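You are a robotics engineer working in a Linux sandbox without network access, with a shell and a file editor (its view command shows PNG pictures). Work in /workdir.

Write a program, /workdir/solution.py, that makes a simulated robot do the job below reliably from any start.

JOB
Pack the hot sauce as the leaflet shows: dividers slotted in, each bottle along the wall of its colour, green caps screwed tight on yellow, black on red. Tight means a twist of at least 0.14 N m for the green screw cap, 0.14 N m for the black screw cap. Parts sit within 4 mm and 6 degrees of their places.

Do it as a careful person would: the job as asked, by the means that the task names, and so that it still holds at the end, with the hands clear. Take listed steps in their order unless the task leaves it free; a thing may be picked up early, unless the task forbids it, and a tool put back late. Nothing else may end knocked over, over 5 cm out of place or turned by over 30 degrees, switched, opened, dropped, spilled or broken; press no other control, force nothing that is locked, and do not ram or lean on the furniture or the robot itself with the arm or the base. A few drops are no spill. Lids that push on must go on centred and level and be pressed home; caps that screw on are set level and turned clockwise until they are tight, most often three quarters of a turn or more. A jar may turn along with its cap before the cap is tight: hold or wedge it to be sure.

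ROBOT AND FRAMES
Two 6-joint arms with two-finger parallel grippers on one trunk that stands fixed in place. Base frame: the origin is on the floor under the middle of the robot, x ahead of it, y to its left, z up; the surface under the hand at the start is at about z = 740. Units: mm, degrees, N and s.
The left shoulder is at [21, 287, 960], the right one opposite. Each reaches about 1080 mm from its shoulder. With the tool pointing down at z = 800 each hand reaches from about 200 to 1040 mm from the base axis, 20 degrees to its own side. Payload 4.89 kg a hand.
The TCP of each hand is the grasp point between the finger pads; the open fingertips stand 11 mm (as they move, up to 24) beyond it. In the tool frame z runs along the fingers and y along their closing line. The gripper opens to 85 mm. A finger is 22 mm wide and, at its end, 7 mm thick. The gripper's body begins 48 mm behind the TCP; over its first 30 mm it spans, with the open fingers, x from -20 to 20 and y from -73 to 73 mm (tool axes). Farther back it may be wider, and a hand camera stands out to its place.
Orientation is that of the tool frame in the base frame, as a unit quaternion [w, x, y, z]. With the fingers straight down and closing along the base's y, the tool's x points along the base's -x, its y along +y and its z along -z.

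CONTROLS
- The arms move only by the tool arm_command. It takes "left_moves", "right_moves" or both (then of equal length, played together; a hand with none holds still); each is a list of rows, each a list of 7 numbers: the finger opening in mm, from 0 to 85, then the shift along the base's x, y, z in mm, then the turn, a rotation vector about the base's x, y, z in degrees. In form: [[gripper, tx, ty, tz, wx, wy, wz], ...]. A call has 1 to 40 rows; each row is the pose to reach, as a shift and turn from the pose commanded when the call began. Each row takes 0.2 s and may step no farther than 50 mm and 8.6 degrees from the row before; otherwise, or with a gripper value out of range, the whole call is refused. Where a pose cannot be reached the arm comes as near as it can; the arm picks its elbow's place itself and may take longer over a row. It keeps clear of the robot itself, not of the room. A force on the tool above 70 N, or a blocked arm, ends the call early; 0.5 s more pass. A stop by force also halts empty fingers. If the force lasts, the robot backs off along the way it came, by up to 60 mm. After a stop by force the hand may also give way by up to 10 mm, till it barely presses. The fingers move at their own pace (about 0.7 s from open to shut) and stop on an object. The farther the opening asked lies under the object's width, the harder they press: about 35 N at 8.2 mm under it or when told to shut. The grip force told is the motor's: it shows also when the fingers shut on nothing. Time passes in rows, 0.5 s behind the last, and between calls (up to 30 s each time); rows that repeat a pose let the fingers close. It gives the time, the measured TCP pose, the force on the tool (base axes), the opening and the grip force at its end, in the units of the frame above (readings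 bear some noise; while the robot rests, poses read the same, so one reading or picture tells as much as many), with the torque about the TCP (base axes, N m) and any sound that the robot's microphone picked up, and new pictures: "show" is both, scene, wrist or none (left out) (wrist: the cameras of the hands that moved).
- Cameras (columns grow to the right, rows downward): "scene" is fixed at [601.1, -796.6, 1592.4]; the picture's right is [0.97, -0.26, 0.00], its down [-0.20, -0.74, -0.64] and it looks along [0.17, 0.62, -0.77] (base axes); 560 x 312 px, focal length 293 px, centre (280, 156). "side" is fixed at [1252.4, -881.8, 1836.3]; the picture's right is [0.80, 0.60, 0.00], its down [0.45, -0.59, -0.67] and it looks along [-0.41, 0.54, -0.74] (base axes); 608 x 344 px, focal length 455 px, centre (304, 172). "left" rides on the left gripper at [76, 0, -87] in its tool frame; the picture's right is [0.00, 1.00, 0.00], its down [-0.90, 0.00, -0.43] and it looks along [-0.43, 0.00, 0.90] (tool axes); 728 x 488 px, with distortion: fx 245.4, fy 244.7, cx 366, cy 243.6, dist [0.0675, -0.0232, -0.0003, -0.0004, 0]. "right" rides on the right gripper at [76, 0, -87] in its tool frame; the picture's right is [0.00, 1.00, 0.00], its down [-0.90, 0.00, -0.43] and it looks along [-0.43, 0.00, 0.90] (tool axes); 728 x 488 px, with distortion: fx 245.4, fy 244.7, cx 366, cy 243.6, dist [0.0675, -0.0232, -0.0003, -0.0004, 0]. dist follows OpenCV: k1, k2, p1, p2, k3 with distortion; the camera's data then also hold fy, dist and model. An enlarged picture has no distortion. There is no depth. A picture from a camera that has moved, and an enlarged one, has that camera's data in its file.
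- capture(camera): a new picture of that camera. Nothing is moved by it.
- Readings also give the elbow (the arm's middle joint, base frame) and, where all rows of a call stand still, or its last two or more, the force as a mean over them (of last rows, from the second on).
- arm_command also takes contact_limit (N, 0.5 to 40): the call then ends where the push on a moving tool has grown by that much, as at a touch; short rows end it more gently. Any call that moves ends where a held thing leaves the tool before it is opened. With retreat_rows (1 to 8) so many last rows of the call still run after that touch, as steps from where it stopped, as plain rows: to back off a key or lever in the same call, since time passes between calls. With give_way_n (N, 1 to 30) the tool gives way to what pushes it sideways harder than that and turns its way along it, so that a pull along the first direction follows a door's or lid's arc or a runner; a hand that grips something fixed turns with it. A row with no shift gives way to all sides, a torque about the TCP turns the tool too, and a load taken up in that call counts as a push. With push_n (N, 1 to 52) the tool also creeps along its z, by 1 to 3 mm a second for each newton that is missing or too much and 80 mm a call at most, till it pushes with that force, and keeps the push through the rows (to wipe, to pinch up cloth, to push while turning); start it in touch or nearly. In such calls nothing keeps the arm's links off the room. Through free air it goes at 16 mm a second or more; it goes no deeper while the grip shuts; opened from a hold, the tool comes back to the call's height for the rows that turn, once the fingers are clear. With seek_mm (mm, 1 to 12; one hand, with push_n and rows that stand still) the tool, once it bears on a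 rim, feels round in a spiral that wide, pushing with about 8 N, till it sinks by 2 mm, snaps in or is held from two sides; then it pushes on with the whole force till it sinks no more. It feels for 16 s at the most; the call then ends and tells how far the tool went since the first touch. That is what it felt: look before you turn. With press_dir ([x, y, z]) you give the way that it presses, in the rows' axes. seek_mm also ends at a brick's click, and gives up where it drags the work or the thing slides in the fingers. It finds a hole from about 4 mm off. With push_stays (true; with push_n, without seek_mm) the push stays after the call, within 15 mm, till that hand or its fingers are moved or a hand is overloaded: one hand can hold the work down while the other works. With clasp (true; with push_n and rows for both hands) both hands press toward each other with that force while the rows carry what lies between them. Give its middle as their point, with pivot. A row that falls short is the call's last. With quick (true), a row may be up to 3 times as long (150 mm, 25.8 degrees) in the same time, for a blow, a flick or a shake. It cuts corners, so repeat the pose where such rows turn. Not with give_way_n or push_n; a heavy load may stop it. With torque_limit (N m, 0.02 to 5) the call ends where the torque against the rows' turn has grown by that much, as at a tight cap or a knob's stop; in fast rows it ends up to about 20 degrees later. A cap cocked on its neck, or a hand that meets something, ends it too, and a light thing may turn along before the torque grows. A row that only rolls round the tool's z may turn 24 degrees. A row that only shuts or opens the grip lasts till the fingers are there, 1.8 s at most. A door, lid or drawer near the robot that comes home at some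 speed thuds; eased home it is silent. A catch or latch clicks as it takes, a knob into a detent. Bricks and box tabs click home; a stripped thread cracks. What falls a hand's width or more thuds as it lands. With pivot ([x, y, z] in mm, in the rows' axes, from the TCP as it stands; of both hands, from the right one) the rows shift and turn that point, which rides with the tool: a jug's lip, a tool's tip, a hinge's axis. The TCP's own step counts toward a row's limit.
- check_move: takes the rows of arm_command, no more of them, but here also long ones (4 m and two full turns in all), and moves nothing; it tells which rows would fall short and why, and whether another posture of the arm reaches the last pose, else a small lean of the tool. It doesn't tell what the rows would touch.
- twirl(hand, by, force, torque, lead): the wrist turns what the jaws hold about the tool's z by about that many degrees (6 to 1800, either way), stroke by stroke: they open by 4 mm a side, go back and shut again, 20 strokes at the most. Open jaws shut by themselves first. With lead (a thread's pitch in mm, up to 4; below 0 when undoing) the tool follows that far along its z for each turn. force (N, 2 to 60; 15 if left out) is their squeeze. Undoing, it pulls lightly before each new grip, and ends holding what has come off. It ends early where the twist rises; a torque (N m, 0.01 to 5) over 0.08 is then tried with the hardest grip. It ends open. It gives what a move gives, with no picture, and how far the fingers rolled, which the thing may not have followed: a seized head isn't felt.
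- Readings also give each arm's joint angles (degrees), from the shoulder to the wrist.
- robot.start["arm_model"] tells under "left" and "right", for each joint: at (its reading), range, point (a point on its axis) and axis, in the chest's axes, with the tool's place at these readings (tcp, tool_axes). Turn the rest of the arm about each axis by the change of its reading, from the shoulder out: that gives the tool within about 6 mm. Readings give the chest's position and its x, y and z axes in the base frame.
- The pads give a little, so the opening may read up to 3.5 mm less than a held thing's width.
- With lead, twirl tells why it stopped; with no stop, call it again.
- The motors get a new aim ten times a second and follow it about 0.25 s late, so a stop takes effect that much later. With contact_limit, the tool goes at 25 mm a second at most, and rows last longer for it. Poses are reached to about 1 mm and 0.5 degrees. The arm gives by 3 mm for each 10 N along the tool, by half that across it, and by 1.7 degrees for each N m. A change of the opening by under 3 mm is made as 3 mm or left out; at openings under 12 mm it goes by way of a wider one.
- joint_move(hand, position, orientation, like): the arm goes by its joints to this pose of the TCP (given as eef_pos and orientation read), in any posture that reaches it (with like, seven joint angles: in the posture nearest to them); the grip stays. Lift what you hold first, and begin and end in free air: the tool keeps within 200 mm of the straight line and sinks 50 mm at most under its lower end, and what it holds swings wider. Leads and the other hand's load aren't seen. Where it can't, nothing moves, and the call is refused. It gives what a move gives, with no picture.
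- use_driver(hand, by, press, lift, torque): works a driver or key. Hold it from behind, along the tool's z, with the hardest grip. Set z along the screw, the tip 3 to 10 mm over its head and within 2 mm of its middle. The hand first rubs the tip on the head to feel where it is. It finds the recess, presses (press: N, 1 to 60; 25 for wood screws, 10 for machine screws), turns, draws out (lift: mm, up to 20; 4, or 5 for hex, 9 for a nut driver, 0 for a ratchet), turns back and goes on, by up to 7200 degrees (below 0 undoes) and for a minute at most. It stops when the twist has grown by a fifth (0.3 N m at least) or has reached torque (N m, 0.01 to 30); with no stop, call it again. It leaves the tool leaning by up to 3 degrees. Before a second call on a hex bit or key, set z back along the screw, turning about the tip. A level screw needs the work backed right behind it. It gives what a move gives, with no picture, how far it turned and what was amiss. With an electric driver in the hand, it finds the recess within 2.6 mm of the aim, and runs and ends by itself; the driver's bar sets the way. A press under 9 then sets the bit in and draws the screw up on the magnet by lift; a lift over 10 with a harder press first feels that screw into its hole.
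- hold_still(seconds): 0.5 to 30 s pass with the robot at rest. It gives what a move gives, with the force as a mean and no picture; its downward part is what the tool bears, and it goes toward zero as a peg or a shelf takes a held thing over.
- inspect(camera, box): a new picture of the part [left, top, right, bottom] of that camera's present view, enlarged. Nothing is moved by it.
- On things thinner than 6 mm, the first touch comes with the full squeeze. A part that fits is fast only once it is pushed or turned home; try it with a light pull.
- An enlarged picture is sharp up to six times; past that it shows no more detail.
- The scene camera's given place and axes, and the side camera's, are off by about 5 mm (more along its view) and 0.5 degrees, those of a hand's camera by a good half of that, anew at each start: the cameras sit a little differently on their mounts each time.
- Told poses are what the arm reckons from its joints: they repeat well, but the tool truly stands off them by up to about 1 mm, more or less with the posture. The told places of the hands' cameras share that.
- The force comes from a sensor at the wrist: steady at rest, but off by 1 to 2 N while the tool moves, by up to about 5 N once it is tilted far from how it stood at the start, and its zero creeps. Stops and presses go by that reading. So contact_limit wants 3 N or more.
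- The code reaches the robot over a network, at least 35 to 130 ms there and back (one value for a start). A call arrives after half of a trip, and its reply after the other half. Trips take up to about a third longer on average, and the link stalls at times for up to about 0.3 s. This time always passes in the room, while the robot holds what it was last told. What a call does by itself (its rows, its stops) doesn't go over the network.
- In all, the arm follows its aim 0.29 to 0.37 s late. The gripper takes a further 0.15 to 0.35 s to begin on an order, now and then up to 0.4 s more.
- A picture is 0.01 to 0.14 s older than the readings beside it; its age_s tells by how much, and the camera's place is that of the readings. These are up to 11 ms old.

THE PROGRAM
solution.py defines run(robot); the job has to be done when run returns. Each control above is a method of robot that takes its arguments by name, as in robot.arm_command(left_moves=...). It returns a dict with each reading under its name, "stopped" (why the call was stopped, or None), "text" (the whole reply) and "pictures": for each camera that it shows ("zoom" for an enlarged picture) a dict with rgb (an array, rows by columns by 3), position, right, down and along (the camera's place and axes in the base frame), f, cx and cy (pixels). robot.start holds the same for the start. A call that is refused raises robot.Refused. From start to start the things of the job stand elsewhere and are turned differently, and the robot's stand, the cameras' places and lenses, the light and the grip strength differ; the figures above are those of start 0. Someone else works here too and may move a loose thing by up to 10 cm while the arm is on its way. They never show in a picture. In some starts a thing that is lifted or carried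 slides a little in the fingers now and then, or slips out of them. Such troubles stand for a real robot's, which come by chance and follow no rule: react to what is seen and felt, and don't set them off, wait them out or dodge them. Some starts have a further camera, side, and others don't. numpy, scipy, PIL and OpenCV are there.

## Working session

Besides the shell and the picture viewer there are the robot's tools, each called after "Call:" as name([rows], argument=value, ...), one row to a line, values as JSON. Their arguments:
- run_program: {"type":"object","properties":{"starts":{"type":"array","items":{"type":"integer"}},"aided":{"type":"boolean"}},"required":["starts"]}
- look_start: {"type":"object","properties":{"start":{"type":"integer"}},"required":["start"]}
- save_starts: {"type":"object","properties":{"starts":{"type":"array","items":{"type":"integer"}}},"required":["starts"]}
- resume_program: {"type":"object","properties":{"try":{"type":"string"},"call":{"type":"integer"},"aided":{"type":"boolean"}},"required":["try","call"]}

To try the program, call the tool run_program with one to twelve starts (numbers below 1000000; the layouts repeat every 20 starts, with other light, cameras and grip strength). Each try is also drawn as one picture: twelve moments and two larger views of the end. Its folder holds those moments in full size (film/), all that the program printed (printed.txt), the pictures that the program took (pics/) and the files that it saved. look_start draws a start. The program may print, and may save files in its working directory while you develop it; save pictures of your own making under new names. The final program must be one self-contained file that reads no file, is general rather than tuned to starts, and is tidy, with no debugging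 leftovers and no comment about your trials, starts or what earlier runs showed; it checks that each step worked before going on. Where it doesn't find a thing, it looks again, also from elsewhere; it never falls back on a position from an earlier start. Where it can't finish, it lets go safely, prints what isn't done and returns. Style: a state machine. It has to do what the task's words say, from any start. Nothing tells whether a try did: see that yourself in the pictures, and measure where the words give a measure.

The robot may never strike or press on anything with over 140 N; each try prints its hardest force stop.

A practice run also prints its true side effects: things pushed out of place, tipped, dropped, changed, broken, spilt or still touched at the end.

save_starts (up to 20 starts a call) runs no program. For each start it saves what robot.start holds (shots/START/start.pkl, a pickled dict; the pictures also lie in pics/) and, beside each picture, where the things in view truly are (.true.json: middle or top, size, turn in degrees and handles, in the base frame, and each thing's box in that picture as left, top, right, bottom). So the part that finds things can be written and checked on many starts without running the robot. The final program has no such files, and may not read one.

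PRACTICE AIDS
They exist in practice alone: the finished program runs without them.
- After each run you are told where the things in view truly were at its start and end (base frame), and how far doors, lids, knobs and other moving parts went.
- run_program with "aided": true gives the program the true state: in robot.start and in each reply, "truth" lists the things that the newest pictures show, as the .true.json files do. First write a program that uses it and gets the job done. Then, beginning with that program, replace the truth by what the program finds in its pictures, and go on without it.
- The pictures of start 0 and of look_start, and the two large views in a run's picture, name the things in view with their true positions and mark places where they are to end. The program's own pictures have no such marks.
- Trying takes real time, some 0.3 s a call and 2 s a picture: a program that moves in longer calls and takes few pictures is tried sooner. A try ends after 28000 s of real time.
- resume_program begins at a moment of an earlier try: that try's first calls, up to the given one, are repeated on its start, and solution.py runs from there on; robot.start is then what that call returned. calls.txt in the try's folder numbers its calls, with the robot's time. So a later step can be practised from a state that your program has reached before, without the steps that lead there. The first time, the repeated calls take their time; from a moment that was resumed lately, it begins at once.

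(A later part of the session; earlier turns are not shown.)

```bash
cd /workdir && cat src/c_find.py
```

```text
# ---------------------------------------------------------------- finding things

class Chart:
    """Several views laid over each other on level grids, as if seen from above."""

    def __init__(self, views, centre=(680, 0), half=(450, 750), step=2.5, hiders=()):
        self.views, self.step = views, step
        self.free = [view.beside(hiders) for view in views]
        self.xs, self.ys = (np.arange(c - h, c + h, step) for c, h in zip(centre, half))

    def points(self, z):
        return lattice(self.xs, self.ys, [z]).reshape(len(self.xs), len(self.ys), 3)

    def layer(self, z, *features):
        """The mean over the views of each feature of the colours at this height."""
        points = self.points(z)
        total, count = np.zeros((len(features), *points.shape[:2]), np.float32), 0
        for view, free in zip(self.views, self.free):
            rays = view.rays(points)
            pixels = view.to_pixels(rays)
            rgb = view.sample(view.rgb, pixels)
            seen = view.shows(rays) & (view.sample(free, pixels) > 0.5)
            total += [feature(rgb) * seen for feature in features]
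            count = count + seen
        self.count = count
        return total / np.maximum(count, min(2, len(self.views))).astype(np.float32)

    def colour(self, z, *colours):
        return self.layer(z, *[lambda rgb, c=c: has_colour(rgb, c) for c in colours])

    def mean(self, image, inside, extent):
        """Averages round each cell over the offsets (x, y) for which inside holds."""
        span = np.arange(-int(extent / self.step), int(extent / self.step) + 1) * self.step
        kernel = np.float32(inside(*np.meshgrid(span, span, indexing="ij")))
        return cv2.filter2D(np.float32(image), -1, kernel / kernel.sum())

    def disc(self, image, radius, inner=-1):
        return self.mean(image, lambda x, y: (np.hypot(x, y) <= radius) & (np.hypot(x, y) > inner), radius)

    def bar(self, image, yaw, length, width, along=0.0, across=0.0):
        c, s = np.cos(np.radians(yaw)), np.sin(np.radians(yaw))

        def inside(x, y):
            edge = np.maximum(np.abs(c * x + s * y - along) - length / 2,
                              np.abs(c * y - s * x - across) - width / 2)
            return np.clip(0.5 - edge / self.step, 0, 1)

        return self.mean(image, inside, np.hypot(abs(along) + length / 2, abs(across) + width / 2) + 3)

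    def peaks(self, score, least, spacing):
        """The best cells, as (score, place, index), no two nearer than spacing."""
        score, grid, found = score.copy(), self.points(0), []
        while score.max() > least and len(found) < 16:
            index = np.unravel_index(score.argmax(), score.shape)
            found.append((score[index], grid[index], index))
            score[np.linalg.norm(grid - grid[index], axis=-1) < spacing] = -np.inf
        return found


def learn_tint(camera, views):
    """Takes the table's grey, which is the commonest colour in sight, as the camera's white."""
    table = lattice(np.arange(480, 900, 8), np.arange(-620, 620, 8), [TABLE])
    rgb = np.vstack([view.sample(view.raw, view.pixels(table)[None])[0][view.shows(view.rays(table))]
                     for view in views]) + 1.0
    hues = np.log(rgb[:, [0, 2]] / rgb[:, [1]])
    alike = cdist(hues[::len(hues) // 300], hues) < 0.04
    camera.tint = np.median(rgb[alike[alike.sum(1).argmax()]], 0)


def find_board(views):
    """The leaflet's leaning board as a cloud of points, from features that views share."""
    sift, features = cv2.SIFT_create(1200), []
    for view in views:
        keys, marks = sift.detectAndCompute(cv2.cvtColor(view.raw, cv2.COLOR_RGB2GRAY), None)
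        if len(keys) < 10:
            continue
        pixels = np.array([key.pt for key in keys])
        rays = (pixels - view.centre) / view.focal
        for _ in range(10):
            rays += 0.8 * (pixels - view.to_pixels(rays)) / view.focal
        seen = view.shows(rays)
        rays = np.c_[rays, np.ones(len(rays))] @ view.eye.axes.T
        features.append((view.eye.place, (rays / np.linalg.norm(rays, axis=1)[:, None])[seen], marks[seen]))
    cloud = []
    for k, (eye_a, rays_a, marks_a) in enumerate(features):
        for eye_b, rays_b, marks_b in features[:k]:
            for pair in cv2.BFMatcher().knnMatch(marks_a, marks_b, 2):
                if len(pair) == 2 and pair[0].distance < 0.8 * pair[1].distance:
                    a, b = rays_a[pair[0].queryIdx], rays_b[pair[0].trainIdx]
                    depth, miss = np.linalg.lstsq(np.c_[a, -b], eye_b - eye_a, rcond=None)[:2]
                    if a @ b < 0.97 and miss[0] < 16 and depth.min() > 100:
                        cloud.append(eye_a + a * depth[0])
    cloud = np.array([p for p in cloud if TABLE + 10 < p[2] < TABLE + 400]).reshape(-1, 3)
    board, chance = cloud[:0], np.random.default_rng(0)
    for _ in range(500 if len(cloud) > 3 else 0):
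        a, b, c = cloud[chance.choice(len(cloud), 3, replace=False)]
        normal = unit(np.cross(b - a, c - a))
        near = cloud[np.abs((cloud - a) @ normal) < 4]
        if 0.1 < abs(normal[2]) < 0.8 and len(near) > len(board):
            board = near
    if len(board) < 40:
        return None
    normal = np.linalg.svd(board - board.mean(0), full_matrices=False)[2][2]
    level = unit(np.cross(UP, normal * np.sign(normal[2])))
    slope = np.cross(normal * np.sign(normal[2]), level)
    frame = Pose(board.mean(0), np.c_[level, slope, np.cross(level, slope)])
    low, high = np.percentile(frame.local(board), (1.5, 98.5), axis=0)
    foot = (TABLE - frame.place[2]) / slope[2]
    return frame(lattice(np.arange(low[0] - 40, high[0] + 40, 4), np.arange(foot - 3, high[1] + 45, 4), [0]))


def find_carton(views):
    """The carton's rough pose; its y axis points to the red wall."""
    chart = Chart(views, step=4.0)
    red, yellow, tan = chart.colour(TABLE + CARTON[2], "red", "yellow", "tan")
    coloured, best = red + yellow + tan, (0.25, None)
    length, width = CARTON[:2]
    for yaw in range(0, 360, 5):
        walls = np.minimum(chart.bar(red, yaw, length, 6, 0, width / 2 - 4),
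                           chart.bar(yellow, yaw, length, 6, 0, 4 - width / 2))
        ends = np.minimum(*[chart.bar(tan, yaw, 6, width - 20, k * (length / 2 - 4)) for k in (-1, 1)])
        beyond = sum(chart.bar(coloured, yaw, length, 6, 0, k * (width / 2 + 8)) for k in (-1, 1))
        score = 0.7 * walls + 0.3 * ends - 0.1 * beyond
        for value, place, _ in chart.peaks(score, best[0], np.inf):
            best = (value, Pose(at_height(place, TABLE + MAT + CARTON[2] / 2), yawed(yaw)))
    return best[1]


def find_table(chart):
    """The outline of the table's top: the grey patches that reach in front of the robot."""
    patches, _ = ndimage.label(chart.disc(chart.colour(TABLE, "table")[0], 20) > 0.85)
    ahead = patches[:, np.abs(chart.ys) < 450]
    return cv2.convexHull(np.float32(chart.points(0)[np.isin(patches, ahead[ahead > 0])][:, :2]))


def find_racks(chart):
    """Poses of rack-sized tan oblongs, best first."""
    tan = chart.colour(TABLE + RACK[2], "tan")[0]
    length, width = RACK[:2] - 6
    scores = np.array([2 * chart.bar(tan, yaw, length, width) - 1.4 * chart.bar(tan, yaw, length + 24, width + 24)
                       for yaw in range(0, 180, 5)])
    return [Pose(at_height(place, TABLE + RACK[2] / 2), yawed(5 * scores[:, index[0], index[1]].argmax()))
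            for _, place, index in chart.peaks(scores.max(0), 0.55, 150)]


def find_standing_bottles(chart, colour):
    """Poses of bottles of this colour that stand on the table, best first."""
    foot, shoulder, neck, above = (chart.colour(TABLE + z, colour)[0] for z in (8, 95, 131, 175))
    score = (chart.disc(foot, 22) + chart.disc(shoulder, 21) + chart.disc(neck, 11)) / 3
    score += 0.15 - 0.2 * chart.disc(neck, 24, 16) - 0.2 * chart.disc(above, 12)
    return [Pose(at_height(place, TABLE + BOTTLE_HEIGHT / 2)) for _, place, _ in chart.peaks(score, 0.6, 45)]


def find_lying_bottles(chart, colour, hiders):
    """Poses of bottles of this colour that lie on the table or on the rack, best first.

    Along such a bottle follow each other: no glass, the foot, the label, the shoulder and the neck.
    """
    found = []
    for z in TABLE + BOTTLE_RADIUS + np.array([0, RACK[2]]):
        glass, label = chart.colour(z, colour, "cream")
        scores = np.array([np.min([chart.bar(glass, yaw, 18, 30, -55), chart.bar(glass, yaw, 34, 26, 26),
                                   1.3 * chart.bar(label, yaw, 26, 30, -17)], 0)
                           + (chart.bar(glass, yaw, 20, 12, 56) - chart.bar(glass, yaw, 20, 12, -86)) / 3
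                           for yaw in range(0, 360, 10)])
        for _, place, index in chart.peaks(scores.max(0), 0.55, 45):
            start = lying(at_height(place, z), 10 * scores[:, index[0], index[1]].argmax())
            for guess in (start, start * Pose(-UP * 28, DOWN)):
                pose, share = fit(chart.views, BOTTLE_BODY, guess, WARM, (10, 10, 3, 3, 3, 10), (14, 8, 4, 2), hiders)
                if share > 0.55:
                    found.append((share, pose.at(max(pose.place[2], TABLE + BOTTLE_RADIUS))))
    return [pose for _, pose in sorted(found, key=itemgetter(0), reverse=True)]


def find_spots(chart, colour, table):
    """Cap-sized spots of this colour within the table's outline, as (strength, place)."""
    z = TABLE + 10
    if colour == "green":
        spot, grey = chart.colour(z, "green", "grey")
    else:
        shade, grey = chart.layer(z, lambda rgb: np.log(rgb.max(-1) + 0.03), lambda rgb: has_colour(rgb, "grey"))
        shade[chart.count < 2] = shade.min()
        brush = cv2.getStructuringElement(cv2.MORPH_ELLIPSE, (int(24 / chart.step) * 2 + 1,) * 2)
        spot = np.tanh(cv2.morphologyEx(shade, cv2.MORPH_BLACKHAT, brush) / 0.5) * grey * (chart.count >= 2)
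    score = (chart.disc(spot, 17) - chart.disc(spot, 34, 24)) * (chart.disc(grey, 45, 25) > 0.3)
    inside = np.zeros(score.shape, np.uint8)
    cv2.fillConvexPoly(inside, np.int32((table[:, 0] - (chart.xs[0], chart.ys[0]))[:, ::-1] / chart.step), 1)
    return [(value, at_height(place, z)) for value, place, _ in chart.peaks(score * inside, 0.12, 30)]


def sweep(views, shape, poses, reach, step, hiders=()):
    """Shifts each pose over a level grid; gives the one whose outline lies best on edges, and how well."""
    span = np.arange(-reach, reach + step / 2, step)
    shifts = lattice(span, span, [0])
    total, count = np.zeros((2, len(poses), len(shifts)))
    for view in views:
        scale = view.eye.local(poses[0].place)[2] / view.focal[0]
        level = np.log(view.rgb + 0.04) @ np.float32((0.5, 0, 0.5))
        level = cv2.GaussianBlur(level, (0, 0), max(0.4 * step / abs(scale), 0.3))
        free = view.beside(hiders)
        for k, pose in enumerate(poses):
            own, along = silhouette(view, shape, pose)
            normal = view.pixels(pose(own + along)) - view.pixels(pose(own))
            normal = normal[:, ::-1] * (1, -1) / (np.linalg.norm(normal, axis=1, keepdims=True) + 1e-9)
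            normal *= max(0.7 * step / abs(scale), 1)
            rays = view.rays(pose(own) + shifts[:, None])
            pixels = view.to_pixels(rays)
            seen = view.shows(rays) * view.sample(free, pixels)
            contrast = np.abs(view.sample(level, pixels + normal) - view.sample(level, pixels - normal))
            total[k] += (contrast / (contrast + 0.12) * seen).mean(1)
            count[k] += seen.mean(1)
    score = total / np.maximum(count, min(len(views), 1.5))
    k, n = np.unravel_index(score.argmax(), score.shape)
    return poses[k].moved(shifts[n]), score[k, n]


def cap_postures(place, step):
    """The ways in which a cap can rest on the table or on the mat."""
    return [pose for ground in (TABLE, TABLE + MAT) for pose in [Pose(at_height(place, ground + CAP_HEIGHT / 2))] + [
        lying(at_height(place, ground + CAP_RADIUS), yaw) for yaw in range(0, 180, step)]]


def find_caps(chart, colour, table, hiders, carton):
    """Places of what has the colour and the outline of a cap, best first.

    Less is asked near the carton, as a cap shows only faintly on the dark mat there.
    """
    found = []
    for strength, place in find_spots(chart, colour, table):
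        views = [view for view in chart.views if view.shows(view.rays(place))]
        pose, score = sweep(views, CAP_SHAPE, cap_postures(place, 30), 8, 2, hiders)
        rank = strength + score + 0.25 * (apart(place, carton.place) < 260)
        if score > 0.5 and rank > 1.05:
            found.append((rank, pose.place))
    return [place for _, place in sorted(found, key=itemgetter(0), reverse=True)]


def find_cap(views, postures, reach, hiders=()):
    """The exact pose of a cap that rests about as in one of the postures; None if there is none."""
    pose, score = sweep(views, CAP_SHAPE, postures, reach, 2, hiders)
    turns = [pose.moved(0, UP * angle) for angle in (0, -4, 4, -8, 8)]
    return sweep(views, CAP_SHAPE, turns, 2.1, 0.7, hiders)[0] if score > 0.55 else None


def hollowness(views, pose):
    """How much darker than its rim the middle of a cap's +z end is; middling if no view faces it."""
    steps, weights = [0.35], [1e-3]
    for view in views:
        facing = unit(view.eye.place - pose.place) @ pose.axes[:, 2]
        (inner, seen), (rim, _) = (view.colours(pose(rings((radius, CAP_HEIGHT / 2)))) for radius in (9.5, 13.2))
        if facing > 0.2 and seen.mean() > 0.5:
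            steps.append(np.median(np.log((rim.sum(1) + 0.02) / (inner.sum(1) + 0.02))[seen]))
            weights.append(facing ** 2)
    return np.average(steps, weights=weights)


def closed_end_first(views, pose):
    """The cap's pose, turned over if need be so that its +z end is the closed one."""
    return min(pose, pose * Pose((0, 0, 0), DOWN), key=lambda option: hollowness(views, option))


def find_mouth(views, expected, radius, hiders=()):
    """The standing bottle whose foil-sealed mouth is nearest to where one is expected."""
    chart = Chart(views, expected.place, (radius + 14, radius + 14), 1.0, hiders)
    warm = chart.layer(expected.place[2] + BOTTLE_HEIGHT / 2, lambda rgb: np.tanh(3 * rgb @ WARM))[0]
    lip = np.min([chart.bar(warm, yaw, 3, 8, 10) for yaw in range(0, 360, 60)], 0)
    score = 0.5 * (lip + chart.disc(warm, 11, 8.5)) - chart.disc(warm, 7)
    for _, place, _ in sorted(chart.peaks(score, 0.15, 15), key=lambda peak: apart(peak[1], expected.place)):
        start = Pose(at_height(place, expected.place[2]))
        pose, share = fit(views, FOIL_SHAPE, start, COOL, (4, 4, 1, 0, 0, 0), (2.5, 1.2), hiders)
        if share > 0.75:
            return pose
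    return None


def paleness(rgb):
    """Highest on bright cut card, and zero on grey."""
    return (rgb @ PALE) * (rgb[..., 0] > 1.12 * rgb[..., 2]) * (rgb[..., 1] > 0.6 * rgb[..., 0])


def top_edge(size):
    return DIVIDER_SHAPE[size][1::2]


def find_standing_dividers(views, centre, hiders=()):
    """Upright dividers near a place, as (size, pose), by their pale top edges."""
    chart = Chart(views, centre, (170, 170), 1.5, hiders)
    candidates = []
    for top in TABLE + np.array([68.0, 64.0, 82.0]):
        pale = chart.layer(top, paleness)[0]
        best, best_yaw = np.zeros_like(pale), np.zeros_like(pale)
        for yaw in range(0, 180, 2):
            ridge = chart.bar(pale, yaw, 24, 2) - np.maximum(*[chart.bar(pale, yaw, 24, 2, 0, k) for k in (-4.5, 4.5)])
            score = chart.bar(np.clip(ridge, 0, 0.5), yaw, 95, 1.5)
            best_yaw[score > best] = yaw
            best = np.maximum(best, score)
        for value, place, index in chart.peaks(best, 0.12, 25):
            candidates.append((value, Pose(at_height(place, top), yawed(best_yaw[index]))))
    found = []
    for _, line in sorted(candidates, key=lambda candidate: -candidate[0]):
        if any(abs(pose.local(line.place)[1]) < 18 and apart(pose.place, line.place) < 100 for _, pose in found):
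            continue
        span = np.arange(-150.0, 151)
        level = []
        for view in views:
            rgb, seen = view.colours(line(lattice(span, (-4.5, 0, 4.5), [0]).reshape(-1, 3, 3)))
            level.append(np.where(seen, paleness(rgb), np.nan))
        level = np.ma.masked_invalid(level).mean(0).filled(0)
        ridge = level[:, 1] - np.maximum(level[:, 0], level[:, 2])
        ridge = np.clip(ridge / max(np.median(ridge[110:190]), 0.05), 0, 1) - 0.45
        sums = {size: np.convolve(ridge, np.ones(int(length)), "same") for size, length in DIVIDER_LENGTH.items()}
        size = max(sums, key=lambda name: sums[name].max())
        start = line * Pose([span[sums[size].argmax()], 0, -DIVIDER_HEIGHT / 2])
        pose, share = fit(views, top_edge(size), start, PALE, (3, 3, 3, 0, 0, 2), (2.5, 1.5), hiders)
        if share > 0.6:
            found.append((size, pose))
    return found


def find_card(chart):
    """Places where much pale card shows, best first."""
    score = np.max([chart.disc(chart.colour(TABLE + z, "card")[0], 24) for z in (3, 20, 45)], 0)
    return [at_height(place, TABLE + 25) for _, place, _ in chart.peaks(score, 0.3, 90)]


def find_fallen_divider(views, size, place, hiders):
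    """A divider in any posture near a place: how well it covers the card in sight, and its pose.

    The best of many trial poses are varied again and again, a little less each time.
    """
    half, count, chance = DIVIDER_SHAPE[size].max(0), 1500, np.random.default_rng(0)
    face = lattice(np.linspace(-1, 1, 8), [0], np.linspace(-1, 1, 5))
    border = face[np.abs(face).max(1) == 1]
    points = np.vstack([face * (half - 3), border * (half + 4)])
    weights = np.r_[np.full(len(face), 0.6 / len(face)), np.full(len(border), -0.4 / len(border))]
    cards = [np.float32(2.0 * has_colour(view.rgb, "card") - 1) * view.beside(hiders) for view in views]
    places = place + chance.normal(0, 20, (count, 3))
    turns = Rotation.from_euler("ZYX", chance.normal((0, 0, 90), (180, 25, 45), (count, 3)), degrees=True)
    for spread in np.geomspace(12, 0.4, 24):
        places += chance.normal(0, spread, (count, 3))
        turns = Rotation.from_rotvec(chance.normal(0, spread, (count, 3)), degrees=True) * turns
        trials = places[:, None] + points @ turns.inv().as_matrix()
        score = np.minimum(trials[:, :len(face), 2].min(1) - TABLE, 0) / 20
        for view, card in zip(views, cards):
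            rays = view.rays(trials)
            score += view.sample(card, view.to_pixels(rays)) * view.shows(rays) @ weights / len(views)
        best = np.repeat(np.argsort(-score)[:count // 15], 15)
        places, turns = places[best], turns[best]
    pose = Pose(places[0], turns[0].as_matrix())
    pose, _ = fit(views, DIVIDER_SHAPE[size], pose, PALE, (3, 3, 3, 3, 3, 3), (4, 2, 1), hiders)
    return score.max(), max(pose, pose * Pose((0, 0, 0), DOWN), key=lambda option: slot_contrast(views, size, option))


def slot_contrast(views, size, pose):
    """How much a divider at this pose would differ, where its slots are, from the card beside them."""
    slots = lattice((-CELL / 2, CELL / 2), [0], range(4, 26, 3)) if size == "long" else lattice([0], [0], range(-25, -3, 3))
    contrast = []
    for view in views:
        rgb, seen = view.colours(pose(slots[:, None] + lattice((-8, -1, 0, 1, 8), [0], [0])))
        level = paleness(rgb)
        contrast += list((level[:, ::4].min(1) - level[:, 1:4].min(1))[seen.all(1)])
    return np.mean(contrast or [0])
```

```bash
cd /workdir && cat src/d_move.py
```

```text
# ---------------------------------------------------------------- moving

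class Trouble(Exception):
    """A step has not gone as it should."""


class Arm:
    """One arm with its gripper and its camera. aim is the pose last commanded."""

    def __init__(self, robot, name):
        self.robot, self.name, self.reading = robot, name, robot.start
        self.side = 1 if name == "left" else -1
        self.base = np.array([60.0, 420.0 * self.side, 960.0])
        self.aim, self.grip, self.loaded = self.pose, 85.0, False
        self.camera = Camera()
        self.finder = View(robot.start["pictures"][name], self.camera, self.grip)
        self.mounting = self.pose.inverse() * self.finder.told

    def read(self, key):
        return np.array(self.reading[f"{self.name}_{key}"], float)

    @property
    def pose(self):
        return Pose(self.read("eef_pos"), Rotation.from_quat(np.roll(self.read("orientation"), -1)).as_matrix())

    def wrist(self, place, along):
        """The wrist's middle, the direction of the link that leads to it, and the elbow's axis."""
        middle = place - 242 * along
        offset = np.degrees(np.arcsin(min(134 / apart(middle, self.base), 1)))
        axis = yawed(heading(middle - self.base) + self.side * offset)[:, 1]
        return middle, unit(np.cross(along, axis)), axis

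    def roll(self, tool):
        """The angle of the last joint, counterclockwise as seen from behind the tool."""
        link = self.wrist(tool.place, tool.axes[:, 2])[1]
        return heading(-link @ tool.axes)

    def rolled(self, place, along, roll):
        link = self.wrist(place, along)[1]
        x = turn(-along * roll) @ -link
        return Pose(place, np.c_[x, np.cross(along, x), along])

    def margin(self, tool):
        """How far a pose lies within the arm's reach."""
        middle, link, axis = self.wrist(tool.place, tool.axes[:, 2])
        if abs(axis @ tool.axes[:, 2]) > 0.93:
            return -1.0
        span = np.linalg.norm(np.cross(middle - 100 * link - self.base, axis))
        return min(812 - span, span - 170, tool.place[0] - 290, middle[0] - 230)

    def within_reach(self, tool):
        roll, inward = self.roll(tool), unit(at_height(self.base - tool.place, 0))
        for back in range(0, 300, 5):
            nearer = self.rolled(tool.place + back * inward, tool.axes[:, 2], roll)
            if self.margin(nearer) >= 0:
                return nearer
        return tool

    def line(self, start, goal, step):
        """Evenly spaced poses that lead to the goal without winding the last joint past its end."""
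        first, last = self.roll(start), self.roll(goal)
        a, b = start.axes[:, 2], goal.axes[:, 2]
        swing = unit(np.cross(a, b)) * angle_between(a, b)
        count = max(int(np.ceil(np.linalg.norm(goal.place - start.place) / step)), 1)
        while True:
            poses = [self.rolled(start.place + (goal.place - start.place) * t, turn(swing * t) @ a,
                                 first + (last - first) * t) for t in np.linspace(0, 1, count + 1)]
            widest = max(np.linalg.norm(turn_vector(q.axes @ p.axes.T)) for p, q in zip(poses, poses[1:]))
            if widest < 8 and abs(last - first) < 90 * count:
                return poses[1:]
            count = max(int(count * widest / 7.5), count + 1)

    def send(self, rows, **options):
        """Plays rows of shift and turn; tells whether the limit that was asked for ended them."""
        moves = [[float(value) for value in (self.grip, *row)] for row in rows]
        self.reading = self.robot.arm_command(**{f"{self.name}_moves": moves}, **options)
        stopped, short = self.reading["stopped"], "out of reach" in self.reading["text"]
        self.aim = self.pose if stopped or short else self.aim.moved(rows[-1][:3], rows[-1][3:])
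        if self.loaded and (self.read("opening") < 1 or "left the tool" in (stopped or "")):
            self.loaded = False
            raise Trouble("the part slipped out of the fingers")
        if short or (stopped and "asked" not in stopped):
            raise Trouble(f"the {self.name} arm was held up")
        return bool(stopped)

    def rows_to(self, poses):
        return [[*(pose.place - self.aim.place), *turn_vector(pose.axes @ self.aim.axes.T)] for pose in poses]

    def move(self, *goals, step=None, **options):
        """Goes through the goals in straight lines; tells whether a touch ended the move."""
        poses = [self.aim]
        for goal in goals:
            poses += self.line(poses[-1], goal, step or (25 if self.loaded else 40))
        poses = poses[1:] + poses[-1:]
        for k in range(0, len(poses), 20):
            if self.send(self.rows_to(poses[k:k + 20]), **options):
                return True
        if np.linalg.norm(self.pose.place - self.aim.place) > 1.6:
            self.aim = self.pose
        return False

    def press(self, goal):
        """Aims at a pose that contact keeps the tool from reaching."""
        self.send(self.rows_to(self.line(self.aim, goal, 4) + [goal]))

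    def rise(self, by):
        self.move(self.within_reach(self.aim.moved(UP * by)))

    def feel_down(self, goal, force):
        return self.move(goal, step=4, contact_limit=force)

    def set_grip(self, opening):
        if opening != self.grip:
            self.grip, self.loaded = opening, False
            self.send([np.zeros(6)])

    def look(self, points=None):
        """A picture of the camera; with points, an enlarged one of the part that shows them."""
        if points is None:
            picture = self.robot.capture(camera=self.name)["pictures"][self.name]
        else:
            self.finder.told = self.pose * self.mounting
            pixels, size = self.finder.pixels(points), self.finder.size
            low = np.clip(pixels.min(0) - 6, 0, size - 30)
            high = np.clip(pixels.max(0) + 6, low + 30, size)
            box = [int(value) for value in (*low, *high)]
            picture = self.robot.inspect(camera=self.name, box=box)["pictures"]["zoom"]
        return View(picture, self.camera, self.grip or float(self.read("opening")) + 10)


def skin(size):
    """Points on the faces of a box."""
    points = lattice(*[np.linspace(-s / 2, s / 2, int(s / 6) + 2) for s in size])
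    return points[(np.abs(points) > np.divide(size, 2) - 0.01).any(1)]


def bottle_radius(z):
    return np.interp(z, (15, 33, 48), (BOTTLE_RADIUS, 19.5, 12))


CARTON_SKIN = np.array([p for p in skin(CARTON) if (np.abs(p[:2]) > CARTON[:2] / 2 - 0.01).any()])
RACK_SKIN = skin(RACK)
BOTTLE_SKIN = rings(*[(bottle_radius(z), z) for z in range(-70, 71, 7)], count=18)


class Thing:
    """A divider, bottle or cap; its sort is its size or its colour."""

    def __init__(self, kind, sort, pose):
        self.kind, self.sort, self.pose = kind, sort, pose
        self.shape = {"bottle": BOTTLE_SHAPE, "cap": CAP_SHAPE}.get(kind, DIVIDER_SHAPE.get(sort))
        self.size = np.ptp(self.shape, axis=0)
        self.skin = {"bottle": BOTTLE_SKIN, "cap": CAP_SHAPE}.get(kind, skin(self.size))

    def __str__(self):
        return f"{self.sort} {self.kind}"

    @property
    def hull(self):
        return self.pose(self.shape)

    @property
    def upright(self):
        return self.pose.tilt < 8

    def gap(self, points, pose=None):
        """How far the nearest of the points lies outside the thing; below zero if it lies inside."""
        local, radius = (pose or self.pose).local(points), self.size[1] / 2
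        beyond = np.abs(local) - self.size / 2 + (radius, radius, 0)
        across, along = np.hypot(*np.maximum(beyond[:, :2], 0).T), beyond[:, 2]
        across -= bottle_radius(local[:, 2]) if self.kind == "bottle" else radius
        return (np.hypot(np.maximum(across, 0), np.maximum(along, 0)) + np.minimum(np.maximum(across, along), 0)).min()


def above(tool, lift):
    """The tool's pose raised as steeply as can be without a shift along the closing line."""
    return tool.moved(lift * unit(UP - tool.axes[2, 1] * tool.axes[:, 1]))


class Clearance:
    """How near the hand, its wrist and what it holds come to the table and to obstacles."""

    def __init__(self, arm, obstacles, opening, load=None, hold=None):
        self.arm, self.obstacles, self.load, self.hold = arm, obstacles, load, hold
        half = opening / 2
        # Each box of the hand: x from, x to, half width, z from, z to.
        boxes = np.array([(-11, 11, half + 8, 0, FINGERTIP), (-13, 13, half + 20, -20, 0),
                          (-20, 20, min(73, half + 42), -48, -20), (-20, 20, 73, -78, -48),
                          (-42, 42, 42, -240, -78), (42, 100, 45, -112, -72)])
        self.middles = np.c_[boxes[:, :2].mean(1), np.zeros(len(boxes)), boxes[:, 3:].mean(1)]
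        self.halves = np.c_[np.ptp(boxes[:, :2], axis=1) / 2, boxes[:, 2], np.ptp(boxes[:, 3:], axis=1) / 2]
        self.tips, self.body = np.split(np.vstack([m + corners(2 * h) for m, h in zip(self.middles, self.halves)]), [8])

    def __call__(self, tool):
        middle, link, axis = self.arm.wrist(tool.place, tool.axes[:, 2])
        joints = np.array([middle, middle - 100 * link, middle - 100 * link + self.arm.side * 134 * axis])
        gaps = [tool(self.body)[:, 2].min() - TABLE, joints[:, 2].min() - 62 - TABLE]
        gaps.append(cdist(joints, self.obstacles).min() - 62)
        near = self.obstacles[cdist([tool.place], self.obstacles)[0] < 260]
        if len(near):
            beyond = np.abs(tool.local(near)[:, None] - self.middles) - self.halves
            gaps.append(np.linalg.norm(np.maximum(beyond, 0), axis=2).min())
        if self.load:
            held = tool * self.hold
            gaps.append(held(self.load.shape)[:, 2].min() - TABLE)
            if len(near):
                gaps.append(self.load.gap(near, held))
        return min(gaps)

    def route(self, start, goal):
        """The shortest way up, across or round, and down that keeps clear of everything."""
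        arm = self.arm
        ends = [(end.place, self(end) - 1) for end in (start, goal)]
        lowest, least_margin = max(start.place[2], goal.place[2]), min(arm.margin(start) - 1, 0)
        bends = [goal] + [end.moved(radius * yawed(angle)[:, 0]) for end in (start, goal)
                          for radius in (70, 150) for angle in range(0, 360, 30)]
        options = sorted(product(range(0, 300, 15), bends), key=lambda option: 2 * option[0] + sum(
            apart(option[1].place, end.place) for end in (start, goal)))

        def fits(pose, gap):
            needed = min(gap, *[least + apart(pose.place, place) / 4 for place, least in ends])
            return arm.margin(pose) >= least_margin and self(pose) >= needed

        @cache
        def raised(pose, rise):
            return arm.within_reach(pose.at(lowest + rise))

        @cache
        def clear(a, b, gap):
            return all(fits(pose, gap) for pose in [b] + arm.line(a, b, 15))

        for gap, (rise, bend) in product((15, 8) if self.load else (30, 15, 8), options):
            way = [start, raised(start, rise), raised(bend, rise), raised(goal, rise), goal]
            if all(clear(way[k], way[k + 1], gap) for k in (0, 3, 2, 1)):
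                return [pose for last, pose in zip(way, way[1:])
                        if not np.allclose(pose(np.eye(3)), last(np.eye(3)), atol=1e-3)] or [goal]
        raise Trouble("there is no clear way for the hand")

    def effort(self, tool, lift):
        """How awkward it is to come down to this pose from above; infinite if it cannot be done."""
        tilt = angle_between(tool.axes[:, 2], -UP)
        if tilt > 62 or tool(self.tips)[:, 2].min() < TABLE - 2.5:
            return np.inf
        margin = min(self.arm.margin(tool), self.arm.margin(above(tool, lift)))
        roll = abs(self.arm.roll(tool))
        if margin < 0 or roll > 165 or (gap := min(self(tool), self(above(tool, lift / 2)))) < 3:
            return np.inf
        return (4 * max(15 - gap, 0) + 0.3 * max(30 - margin, 0) + tilt + 100 * abs(tool.axes[2, 1])
                + roll / 30 + apart(tool.place, self.arm.base) / 50)
```

```bash
cd /workdir && sed -n 1,330p src/e_job.py
```

```text
# ---------------------------------------------------------------- the job

SURVEY_HEIGHT = 1130.0
TIGHT = 0.2
LAST_ROLL = 160.0
CUE = {"green": GREEN, "black": DARK}


class Seat:
    """The place of one part, in the carton's frame."""

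    def __init__(self, kind, sort, x, y, yaw=0):
        height = {"divider": DIVIDER_HEIGHT / 2, "bottle": BOTTLE_HEIGHT / 2, "cap": BOTTLE_HEIGHT - 5}[kind]
        self.kind, self.sort, self.filled = kind, sort, False
        self.local = Pose((x, y, CARTON_FLOOR - CARTON[2] / 2 + height), yawed(yaw))

    def __str__(self):
        return f"{self.sort} {self.kind}"


def leaflet():
    """The seats in the order in which the leaflet fills them."""
    cells = [(colour, k * CELL, side * CELL / 2) for colour, side in (("red", 1), ("yellow", -1)) for k in (-1, 0, 1)]
    return ([Seat("divider", "long", 0, 0)] + [Seat("divider", "short", k * CELL / 2, 0, 90) for k in (-1, 1)]
            + [Seat("bottle", colour, x, y) for colour, x, y in cells]
            + [Seat("cap", CAP_FOR[colour], x, y) for colour, x, y in cells])


class Grip:
    """A way to hold a thing: at a height on its axis, the tool leaning about the closing line.

    back is how far the TCP stays behind that point; width is the opening that the thing leaves.
    """

    def __init__(self, height, lean, back, opening, width):
        self.hold = (Pose(UP * height, turn((0, lean, 0))) * Pose(UP * back, DOWN)).inverse()
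        self.lean, self.opening, self.width = lean, opening, width


def grips_for(thing):
    if thing.kind == "divider":
        return [Grip(22, lean, 14, 22, 2.8) for lean in (0, 15, -15)]
    if thing.kind == "bottle" and thing.upright:
        return [Grip(62, lean, 15.7, 45, 21.8) for lean in (0, 12, -12, 24, -24)]
    if thing.kind == "bottle":
        return [Grip(height, lean, 13, 60, 44.5) for height in (-12, 4, -32)
                for lean in (60, -60, -45, 90, -90, 120, -120)]
    if thing.upright:
        leans = ((0, 18), (15, 20.3), (30, 23))
    else:
        leans = ((150, 23), (135, 25)) if thing.pose.tilt > 135 else ((50, 21), (60, 22), (90, 16))
    return [Grip(0, lean, back, 45, 29.4) for angle, back in leans for lean in {angle, -angle}]


END_GRIPS = [Grip(height, lean, 13, opening, width) for height, opening, width in ((66, 32, 21.8), (-54, 56, 44.5))
             for lean in (90, -90, 60, -60, 120, -120)]


def spins(thing):
    """The turns about its own axis that leave a thing as it is."""
    return [Pose((0, 0, 0), yawed(angle)) for angle in range(0, 360, 180 if thing.kind == "divider" else 15)]


class Transfer:
    """How one thing is taken and where it is brought: to a seat, or to a goal on the table.

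    A bottle that is held by one of its ends is dragged there; all else is carried.
    """

    def __init__(self, thing, arm, grip, pick_spin, seat, goal, goal_spin):
        self.thing, self.arm, self.grip, self.pick_spin = thing, arm, grip, pick_spin
        self.seat, self.goal, self.goal_spin = seat, goal, goal_spin
        self.hold = grip.hold

    @property
    def pick(self):
        return self.thing.pose * self.pick_spin * self.hold.inverse()

    @property
    def hover(self):
        return above(self.pick, hover_lift(self.thing, self.pick))

    def tool_for(self, goal):
        return goal * self.goal_spin * self.hold.inverse()


def hover_lift(thing, tool):
    """How far above a grasp the fingertips are well clear of the thing."""
    return thing.hull[:, 2].max() - tool(lattice((-11, 11), [0], [FINGERTIP]))[:, 2].min() + 14


def entry_height(thing, seat):
    """How far above its goal a thing is brought before it is lowered."""
    return 25 if seat is None else 50 if thing.kind == "cap" else CARTON[2] - CARTON_FLOOR + 14


class Job:
    """The state machine: each state does one step and returns the next state."""

    def __init__(self, robot):
        self.robot = robot
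        self.arms = [Arm(robot, name) for name in HANDS]
        self.seats = leaflet()
        self.table = self.carton = self.board = self.rack = self.transfer = self.chart = None
        self.things, self.doubts = [], []
        self.troubles = self.searches = self.attempts = 0
        self.problem = None

    def run(self):
        state = self.get_bearings
        while state:
            try:
                state = state()
            except (Trouble, self.robot.Refused) as trouble:
                self.problem = trouble
                state = None if state == self.finish else self.finish if state == self.give_up else self.recover

    # ------------------------------------------------------------ the room as it is known

    def packed(self):
        return [Thing(seat.kind, seat.sort, self.carton * seat.local) for seat in self.seats if seat.filled]

    def obstacles(self, without=None, carton=True):
        clouds = [thing.pose(thing.skin) for thing in self.things if thing is not without]
        clouds.append(self.rack(RACK_SKIN) if self.rack else [(0, 0, 0)])
        if self.board is not None:
            clouds.append(self.board[::3])
        if carton and self.carton:
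            clouds += [self.carton(CARTON_SKIN)] + [thing.pose(thing.skin) for thing in self.packed()]
        return np.vstack(clouds)

    def bottle_hulls(self, without=None):
        return [thing.hull for thing in self.things + self.packed() if thing.kind == "bottle" and thing is not without]

    def hiders(self, without=None):
        """The large things, which may stand between a camera and what it looks for."""
        board = [] if self.board is None else [self.board[self.board[:, 2] > TABLE + 40]]
        return [self.carton(CARTON_SHAPE), *self.bottle_hulls(without), *board]

    def travel(self, arm, goal):
        for other in self.arms:
            if other is not arm and not other.loaded:
                self.park(other)
        self.go(arm, goal)

    def go(self, arm, goal):
        load = (self.transfer.thing, self.transfer.hold) if arm.loaded else ()
        clearance = Clearance(arm, self.obstacles(), max(arm.grip, arm.read("opening")), *load)
        arm.move(*clearance.route(arm.aim, goal))

    def park(self, arm):
        rest = Pose((430, 440 * arm.side, 1080), DOWN)
        if np.linalg.norm(arm.aim.place - rest.place) > 20:
            self.go(arm, rest)

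    def look_from(self, arm, tool, points=None):
        """A picture from this pose, or from as little above it as leaves the hand room."""
        clearance = Clearance(arm, self.obstacles(), arm.grip)
        for rise in range(0, 300, 20):
            pose = arm.within_reach(tool.moved(UP * rise))
            if clearance(pose) > 20:
                break
        self.travel(arm, pose)
        return arm.look(points)

    def look_around(self, place, width):
        """Enlarged pictures of a place from four sides."""
        arm, views = min(self.arms, key=lambda arm: apart(arm.base, place)), []
        for yaw in (45, 135, 225, 315):
            axes = yawed(wrap(yaw + 90, 180)) @ DOWN
            tool = Pose(place + 170 * (UP + yawed(yaw)[:, 0]), axes) * Pose((-60, 0, 0))
            views.append(self.look_from(arm, tool, place + corners((width, width, 40))))
        return views

    def overview(self):
        """Pictures of the whole table; each fruitless search shifts the viewpoints."""
        shift = ((0, 0), (-60, 90), (70, -70), (-110, -110))[self.searches % 4]
        views = []
        for arm in self.arms:
            arm.set_grip(85.0)
            outer, inner = (330, 100) if arm.side > 0 else (-380, -140)
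            for x, y, lean in ((520, outer, 0), (520, inner, 0), (780, inner, -12), (780, outer, -12)):
                tool = Pose((x + shift[0], y + shift[1], SURVEY_HEIGHT), turn((0, lean, 0)) @ DOWN)
                views.append(self.look_from(arm, tool))
        return views

    def look_at_carton(self, arm, hiders=()):
        """Follows the carton, which is loose, by its rim."""
        view = arm.look(self.carton(corners(CARTON + (14, 14, 0))[1::2]))
        pose, share = fit([view], CARTON_SHAPE, self.carton, WARM, (5, 5, 0, 0, 0, 3), (6, 3, 1.5),
                          self.bottle_hulls() + list(hiders))
        if share < 0.45:
            raise Trouble("the carton is not where it was")
        self.carton = pose
        return view

    def measure(self, arm, thing):
        """The thing's exact pose, from close by; None if it is not there."""
        if thing.kind == "bottle" and thing.upright:
            mouth = thing.pose * Pose(UP * BOTTLE_HEIGHT / 2)
            return find_mouth([arm.look(mouth(corners((70, 70, 1))))], thing.pose, 12)
        if thing.kind == "bottle":
            hiders = [self.carton(CARTON_SHAPE)] + [other.hull for other in self.things if other is not thing]
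            pose, share = fit([arm.look()], BOTTLE_BODY, thing.pose, WARM, (6, 6, 0, 0, 0, 4), (8, 4, 2), hiders)
        elif thing.kind == "cap":
            view = arm.look(thing.pose.place + corners((64, 64, 20)))
            if 45 < thing.pose.tilt < 135:
                return find_cap([view], [thing.pose.moved(0, UP * angle) for angle in (0, -12, 12)], 10)
            pose, share = fit([view], CAP_SHAPE, thing.pose, CUE[thing.sort], (6, 6, 0, 0, 0, 0), (7, 3, 1.5))
            pose = closed_end_first([view], pose)
        else:
            pose, share = fit([arm.look()], top_edge(thing.sort), thing.pose, PALE, (3, 3, 0, 0, 0, 1), (5, 2, 1))
        return pose if share > 0.6 else None

    # ------------------------------------------------------------ finding the parts

    def get_bearings(self):
        """Finds the carton and the leaflet, and learns how each camera sits on its hand."""
        for arm in self.arms:
            arm.move(arm.aim.at(SURVEY_HEIGHT))
        views = self.overview()
        for arm in self.arms:
            learn_tint(arm.camera, [view for view in views if view.camera is arm.camera])
        self.board, carton = find_board(views), find_carton(views)
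        if carton is None:
            self.searches += 1
            raise Trouble("the carton is not to be seen")
        self.carton = carton
        self.take_stock(views)
        for arm in reversed(self.arms):
            own = [view for view in views if view.camera is arm.camera]
            for roll, height in ((-140, 960), (-50, 990), (50, 960), (140, 990)):
                tool = arm.rolled(at_height(carton.place, height), -UP, roll)
                own.append(self.look_from(arm, tool * Pose((-48, 0, 0)), carton(corners(CARTON + (24, 24, 0))[1::2])))
            self.carton, share = fit(own, CARTON_SHAPE, self.carton, WARM, (10, 10, 0.3, 1, 1, 5), (10, 6, 3, 1.5),
                                     self.bottle_hulls(), [arm.camera])
            self.carton = Pose(self.carton.place, yawed(self.carton.yaw))
            if share < 0.4:
                self.carton = None
                raise Trouble("the carton's rim is not to be made out")
        self.take_stock(views)
        return self.find_dividers

    def survey(self):
        views = self.overview()
        carton, share = fit(views, CARTON_SHAPE, self.carton, WARM, (5, 5, 0, 0, 0, 3), (8, 4, 2), self.bottle_hulls())
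        self.carton = carton if share > 0.4 else find_carton(views) or self.carton
        self.take_stock(views)
        return self.find_dividers

    def take_stock(self, views):
        """Lists the loose bottles and caps that the views show."""
        self.things = []
        hiders = [self.carton(CARTON_SHAPE), *self.bottle_hulls()]
        self.chart = Chart(views, hiders=hiders)
        self.table = find_table(self.chart)
        self.rack = self.rack or next((rack for rack in find_racks(self.chart) if self.is_vacant(rack.place)), None)
        for colour in CAP_FOR:
            for start in find_standing_bottles(self.chart, colour):
                pose, share = fit(views, BOTTLE_BODY, start, WARM, (10, 10, 0, 0, 0, 0), (14, 8, 4), hiders)
                if share > 0.4:
                    self.note(Thing("bottle", colour, pose))
        hiders = self.hiders()
        chart = Chart(views, hiders=hiders)
        for colour in CAP_FOR:
            for pose in find_lying_bottles(chart, colour, hiders) if self.lacks("bottle", colour) else ():
                if self.lacks("bottle", colour):
                    self.note(Thing("bottle", colour, pose))
        hiders = self.hiders()
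        chart = Chart(views, hiders=hiders)
        for colour in CUE:
            for place in find_caps(chart, colour, self.table, hiders, self.carton):
                if self.lacks("cap", colour):
                    self.note(Thing("cap", colour, Pose(at_height(place, TABLE + CAP_HEIGHT / 2))))

    def lacks(self, kind, sort):
        """Whether fewer such things are known for sure than there are empty seats for them."""
        name = f"{sort} {kind}"
        known = sum(str(thing) == name and not self.doubted(thing) for thing in self.things)
        return known < sum(str(seat) == name and not seat.filled for seat in self.seats)

    def doubt(self, thing, why):
        """Notes that a thing was not as it had seemed, and gives the trouble to raise."""
        self.doubts.append(thing.pose.place)
        return Trouble(f"the {thing} {why}")

    def doubted(self, thing):
        return sum(apart(thing.pose.place, place) < 15 for place in self.doubts)

    def note(self, thing):
        """Adds a thing that has been seen, unless it would share its room with another."""
        core = thing.pose(thing.shape / 2)
        if self.is_vacant(thing.pose.place) and all(other.gap(core) > 0 for other in self.things):
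            self.things.append(thing)

    def inset(self, place):
        """How far a place lies within the table's edge."""
        return cv2.pointPolygonTest(self.table, (float(place[0]), float(place[1])), True)

    def is_vacant(self, place):
        """Whether this place is on the table, clear of the carton and the leaflet."""
        on_carton = (np.abs(self.carton.local(place))[:2] < CARTON[:2] / 2).all()
        on_board = self.board is not None and cdist([place[:2]], self.board[:, :2]).min() < 5
        return self.inset(place) > -15 and not (on_carton or on_board)

    def find_dividers(self):
        """Looks closely at the rack, from three places."""
        if self.rack and any(seat.kind == "divider" and not seat.filled for seat in self.seats):
            place = self.rack.place
            arm, views = min(self.arms, key=lambda arm: apart(arm.base, place)), []
            for yaw, shift in ((0, (-70, 0, 0)), (-90 * arm.side, (-50, -40 * arm.side, 0)), (0, (-10, 0, 0))):
                tool = Pose(at_height(place, 950), yawed(yaw) @ DOWN) * Pose(shift)
                views.append(self.look_from(arm, tool, self.rack(corners(RACK + (50, 50, 100))[1::2])))
            for size, pose in find_standing_dividers(views, place, [self.carton(CARTON_SHAPE)]):
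                self.note(Thing("divider", size, pose))
        return self.choose

    # ------------------------------------------------------------ taking a part

    def choose(self):
        """Picks the part for the leaflet's next step, and a hand and grip for it."""
        seats = [seat for seat in self.seats if not seat.filled]
        if not seats:
            return self.finish
        seats = [seat for seat in seats if str(seat) == str(seats[0])]
        self.attempts += 1
        if self.attempts % 8 == 0:
            raise self.doubt(self.transfer.thing, "is getting no nearer to its place")
```

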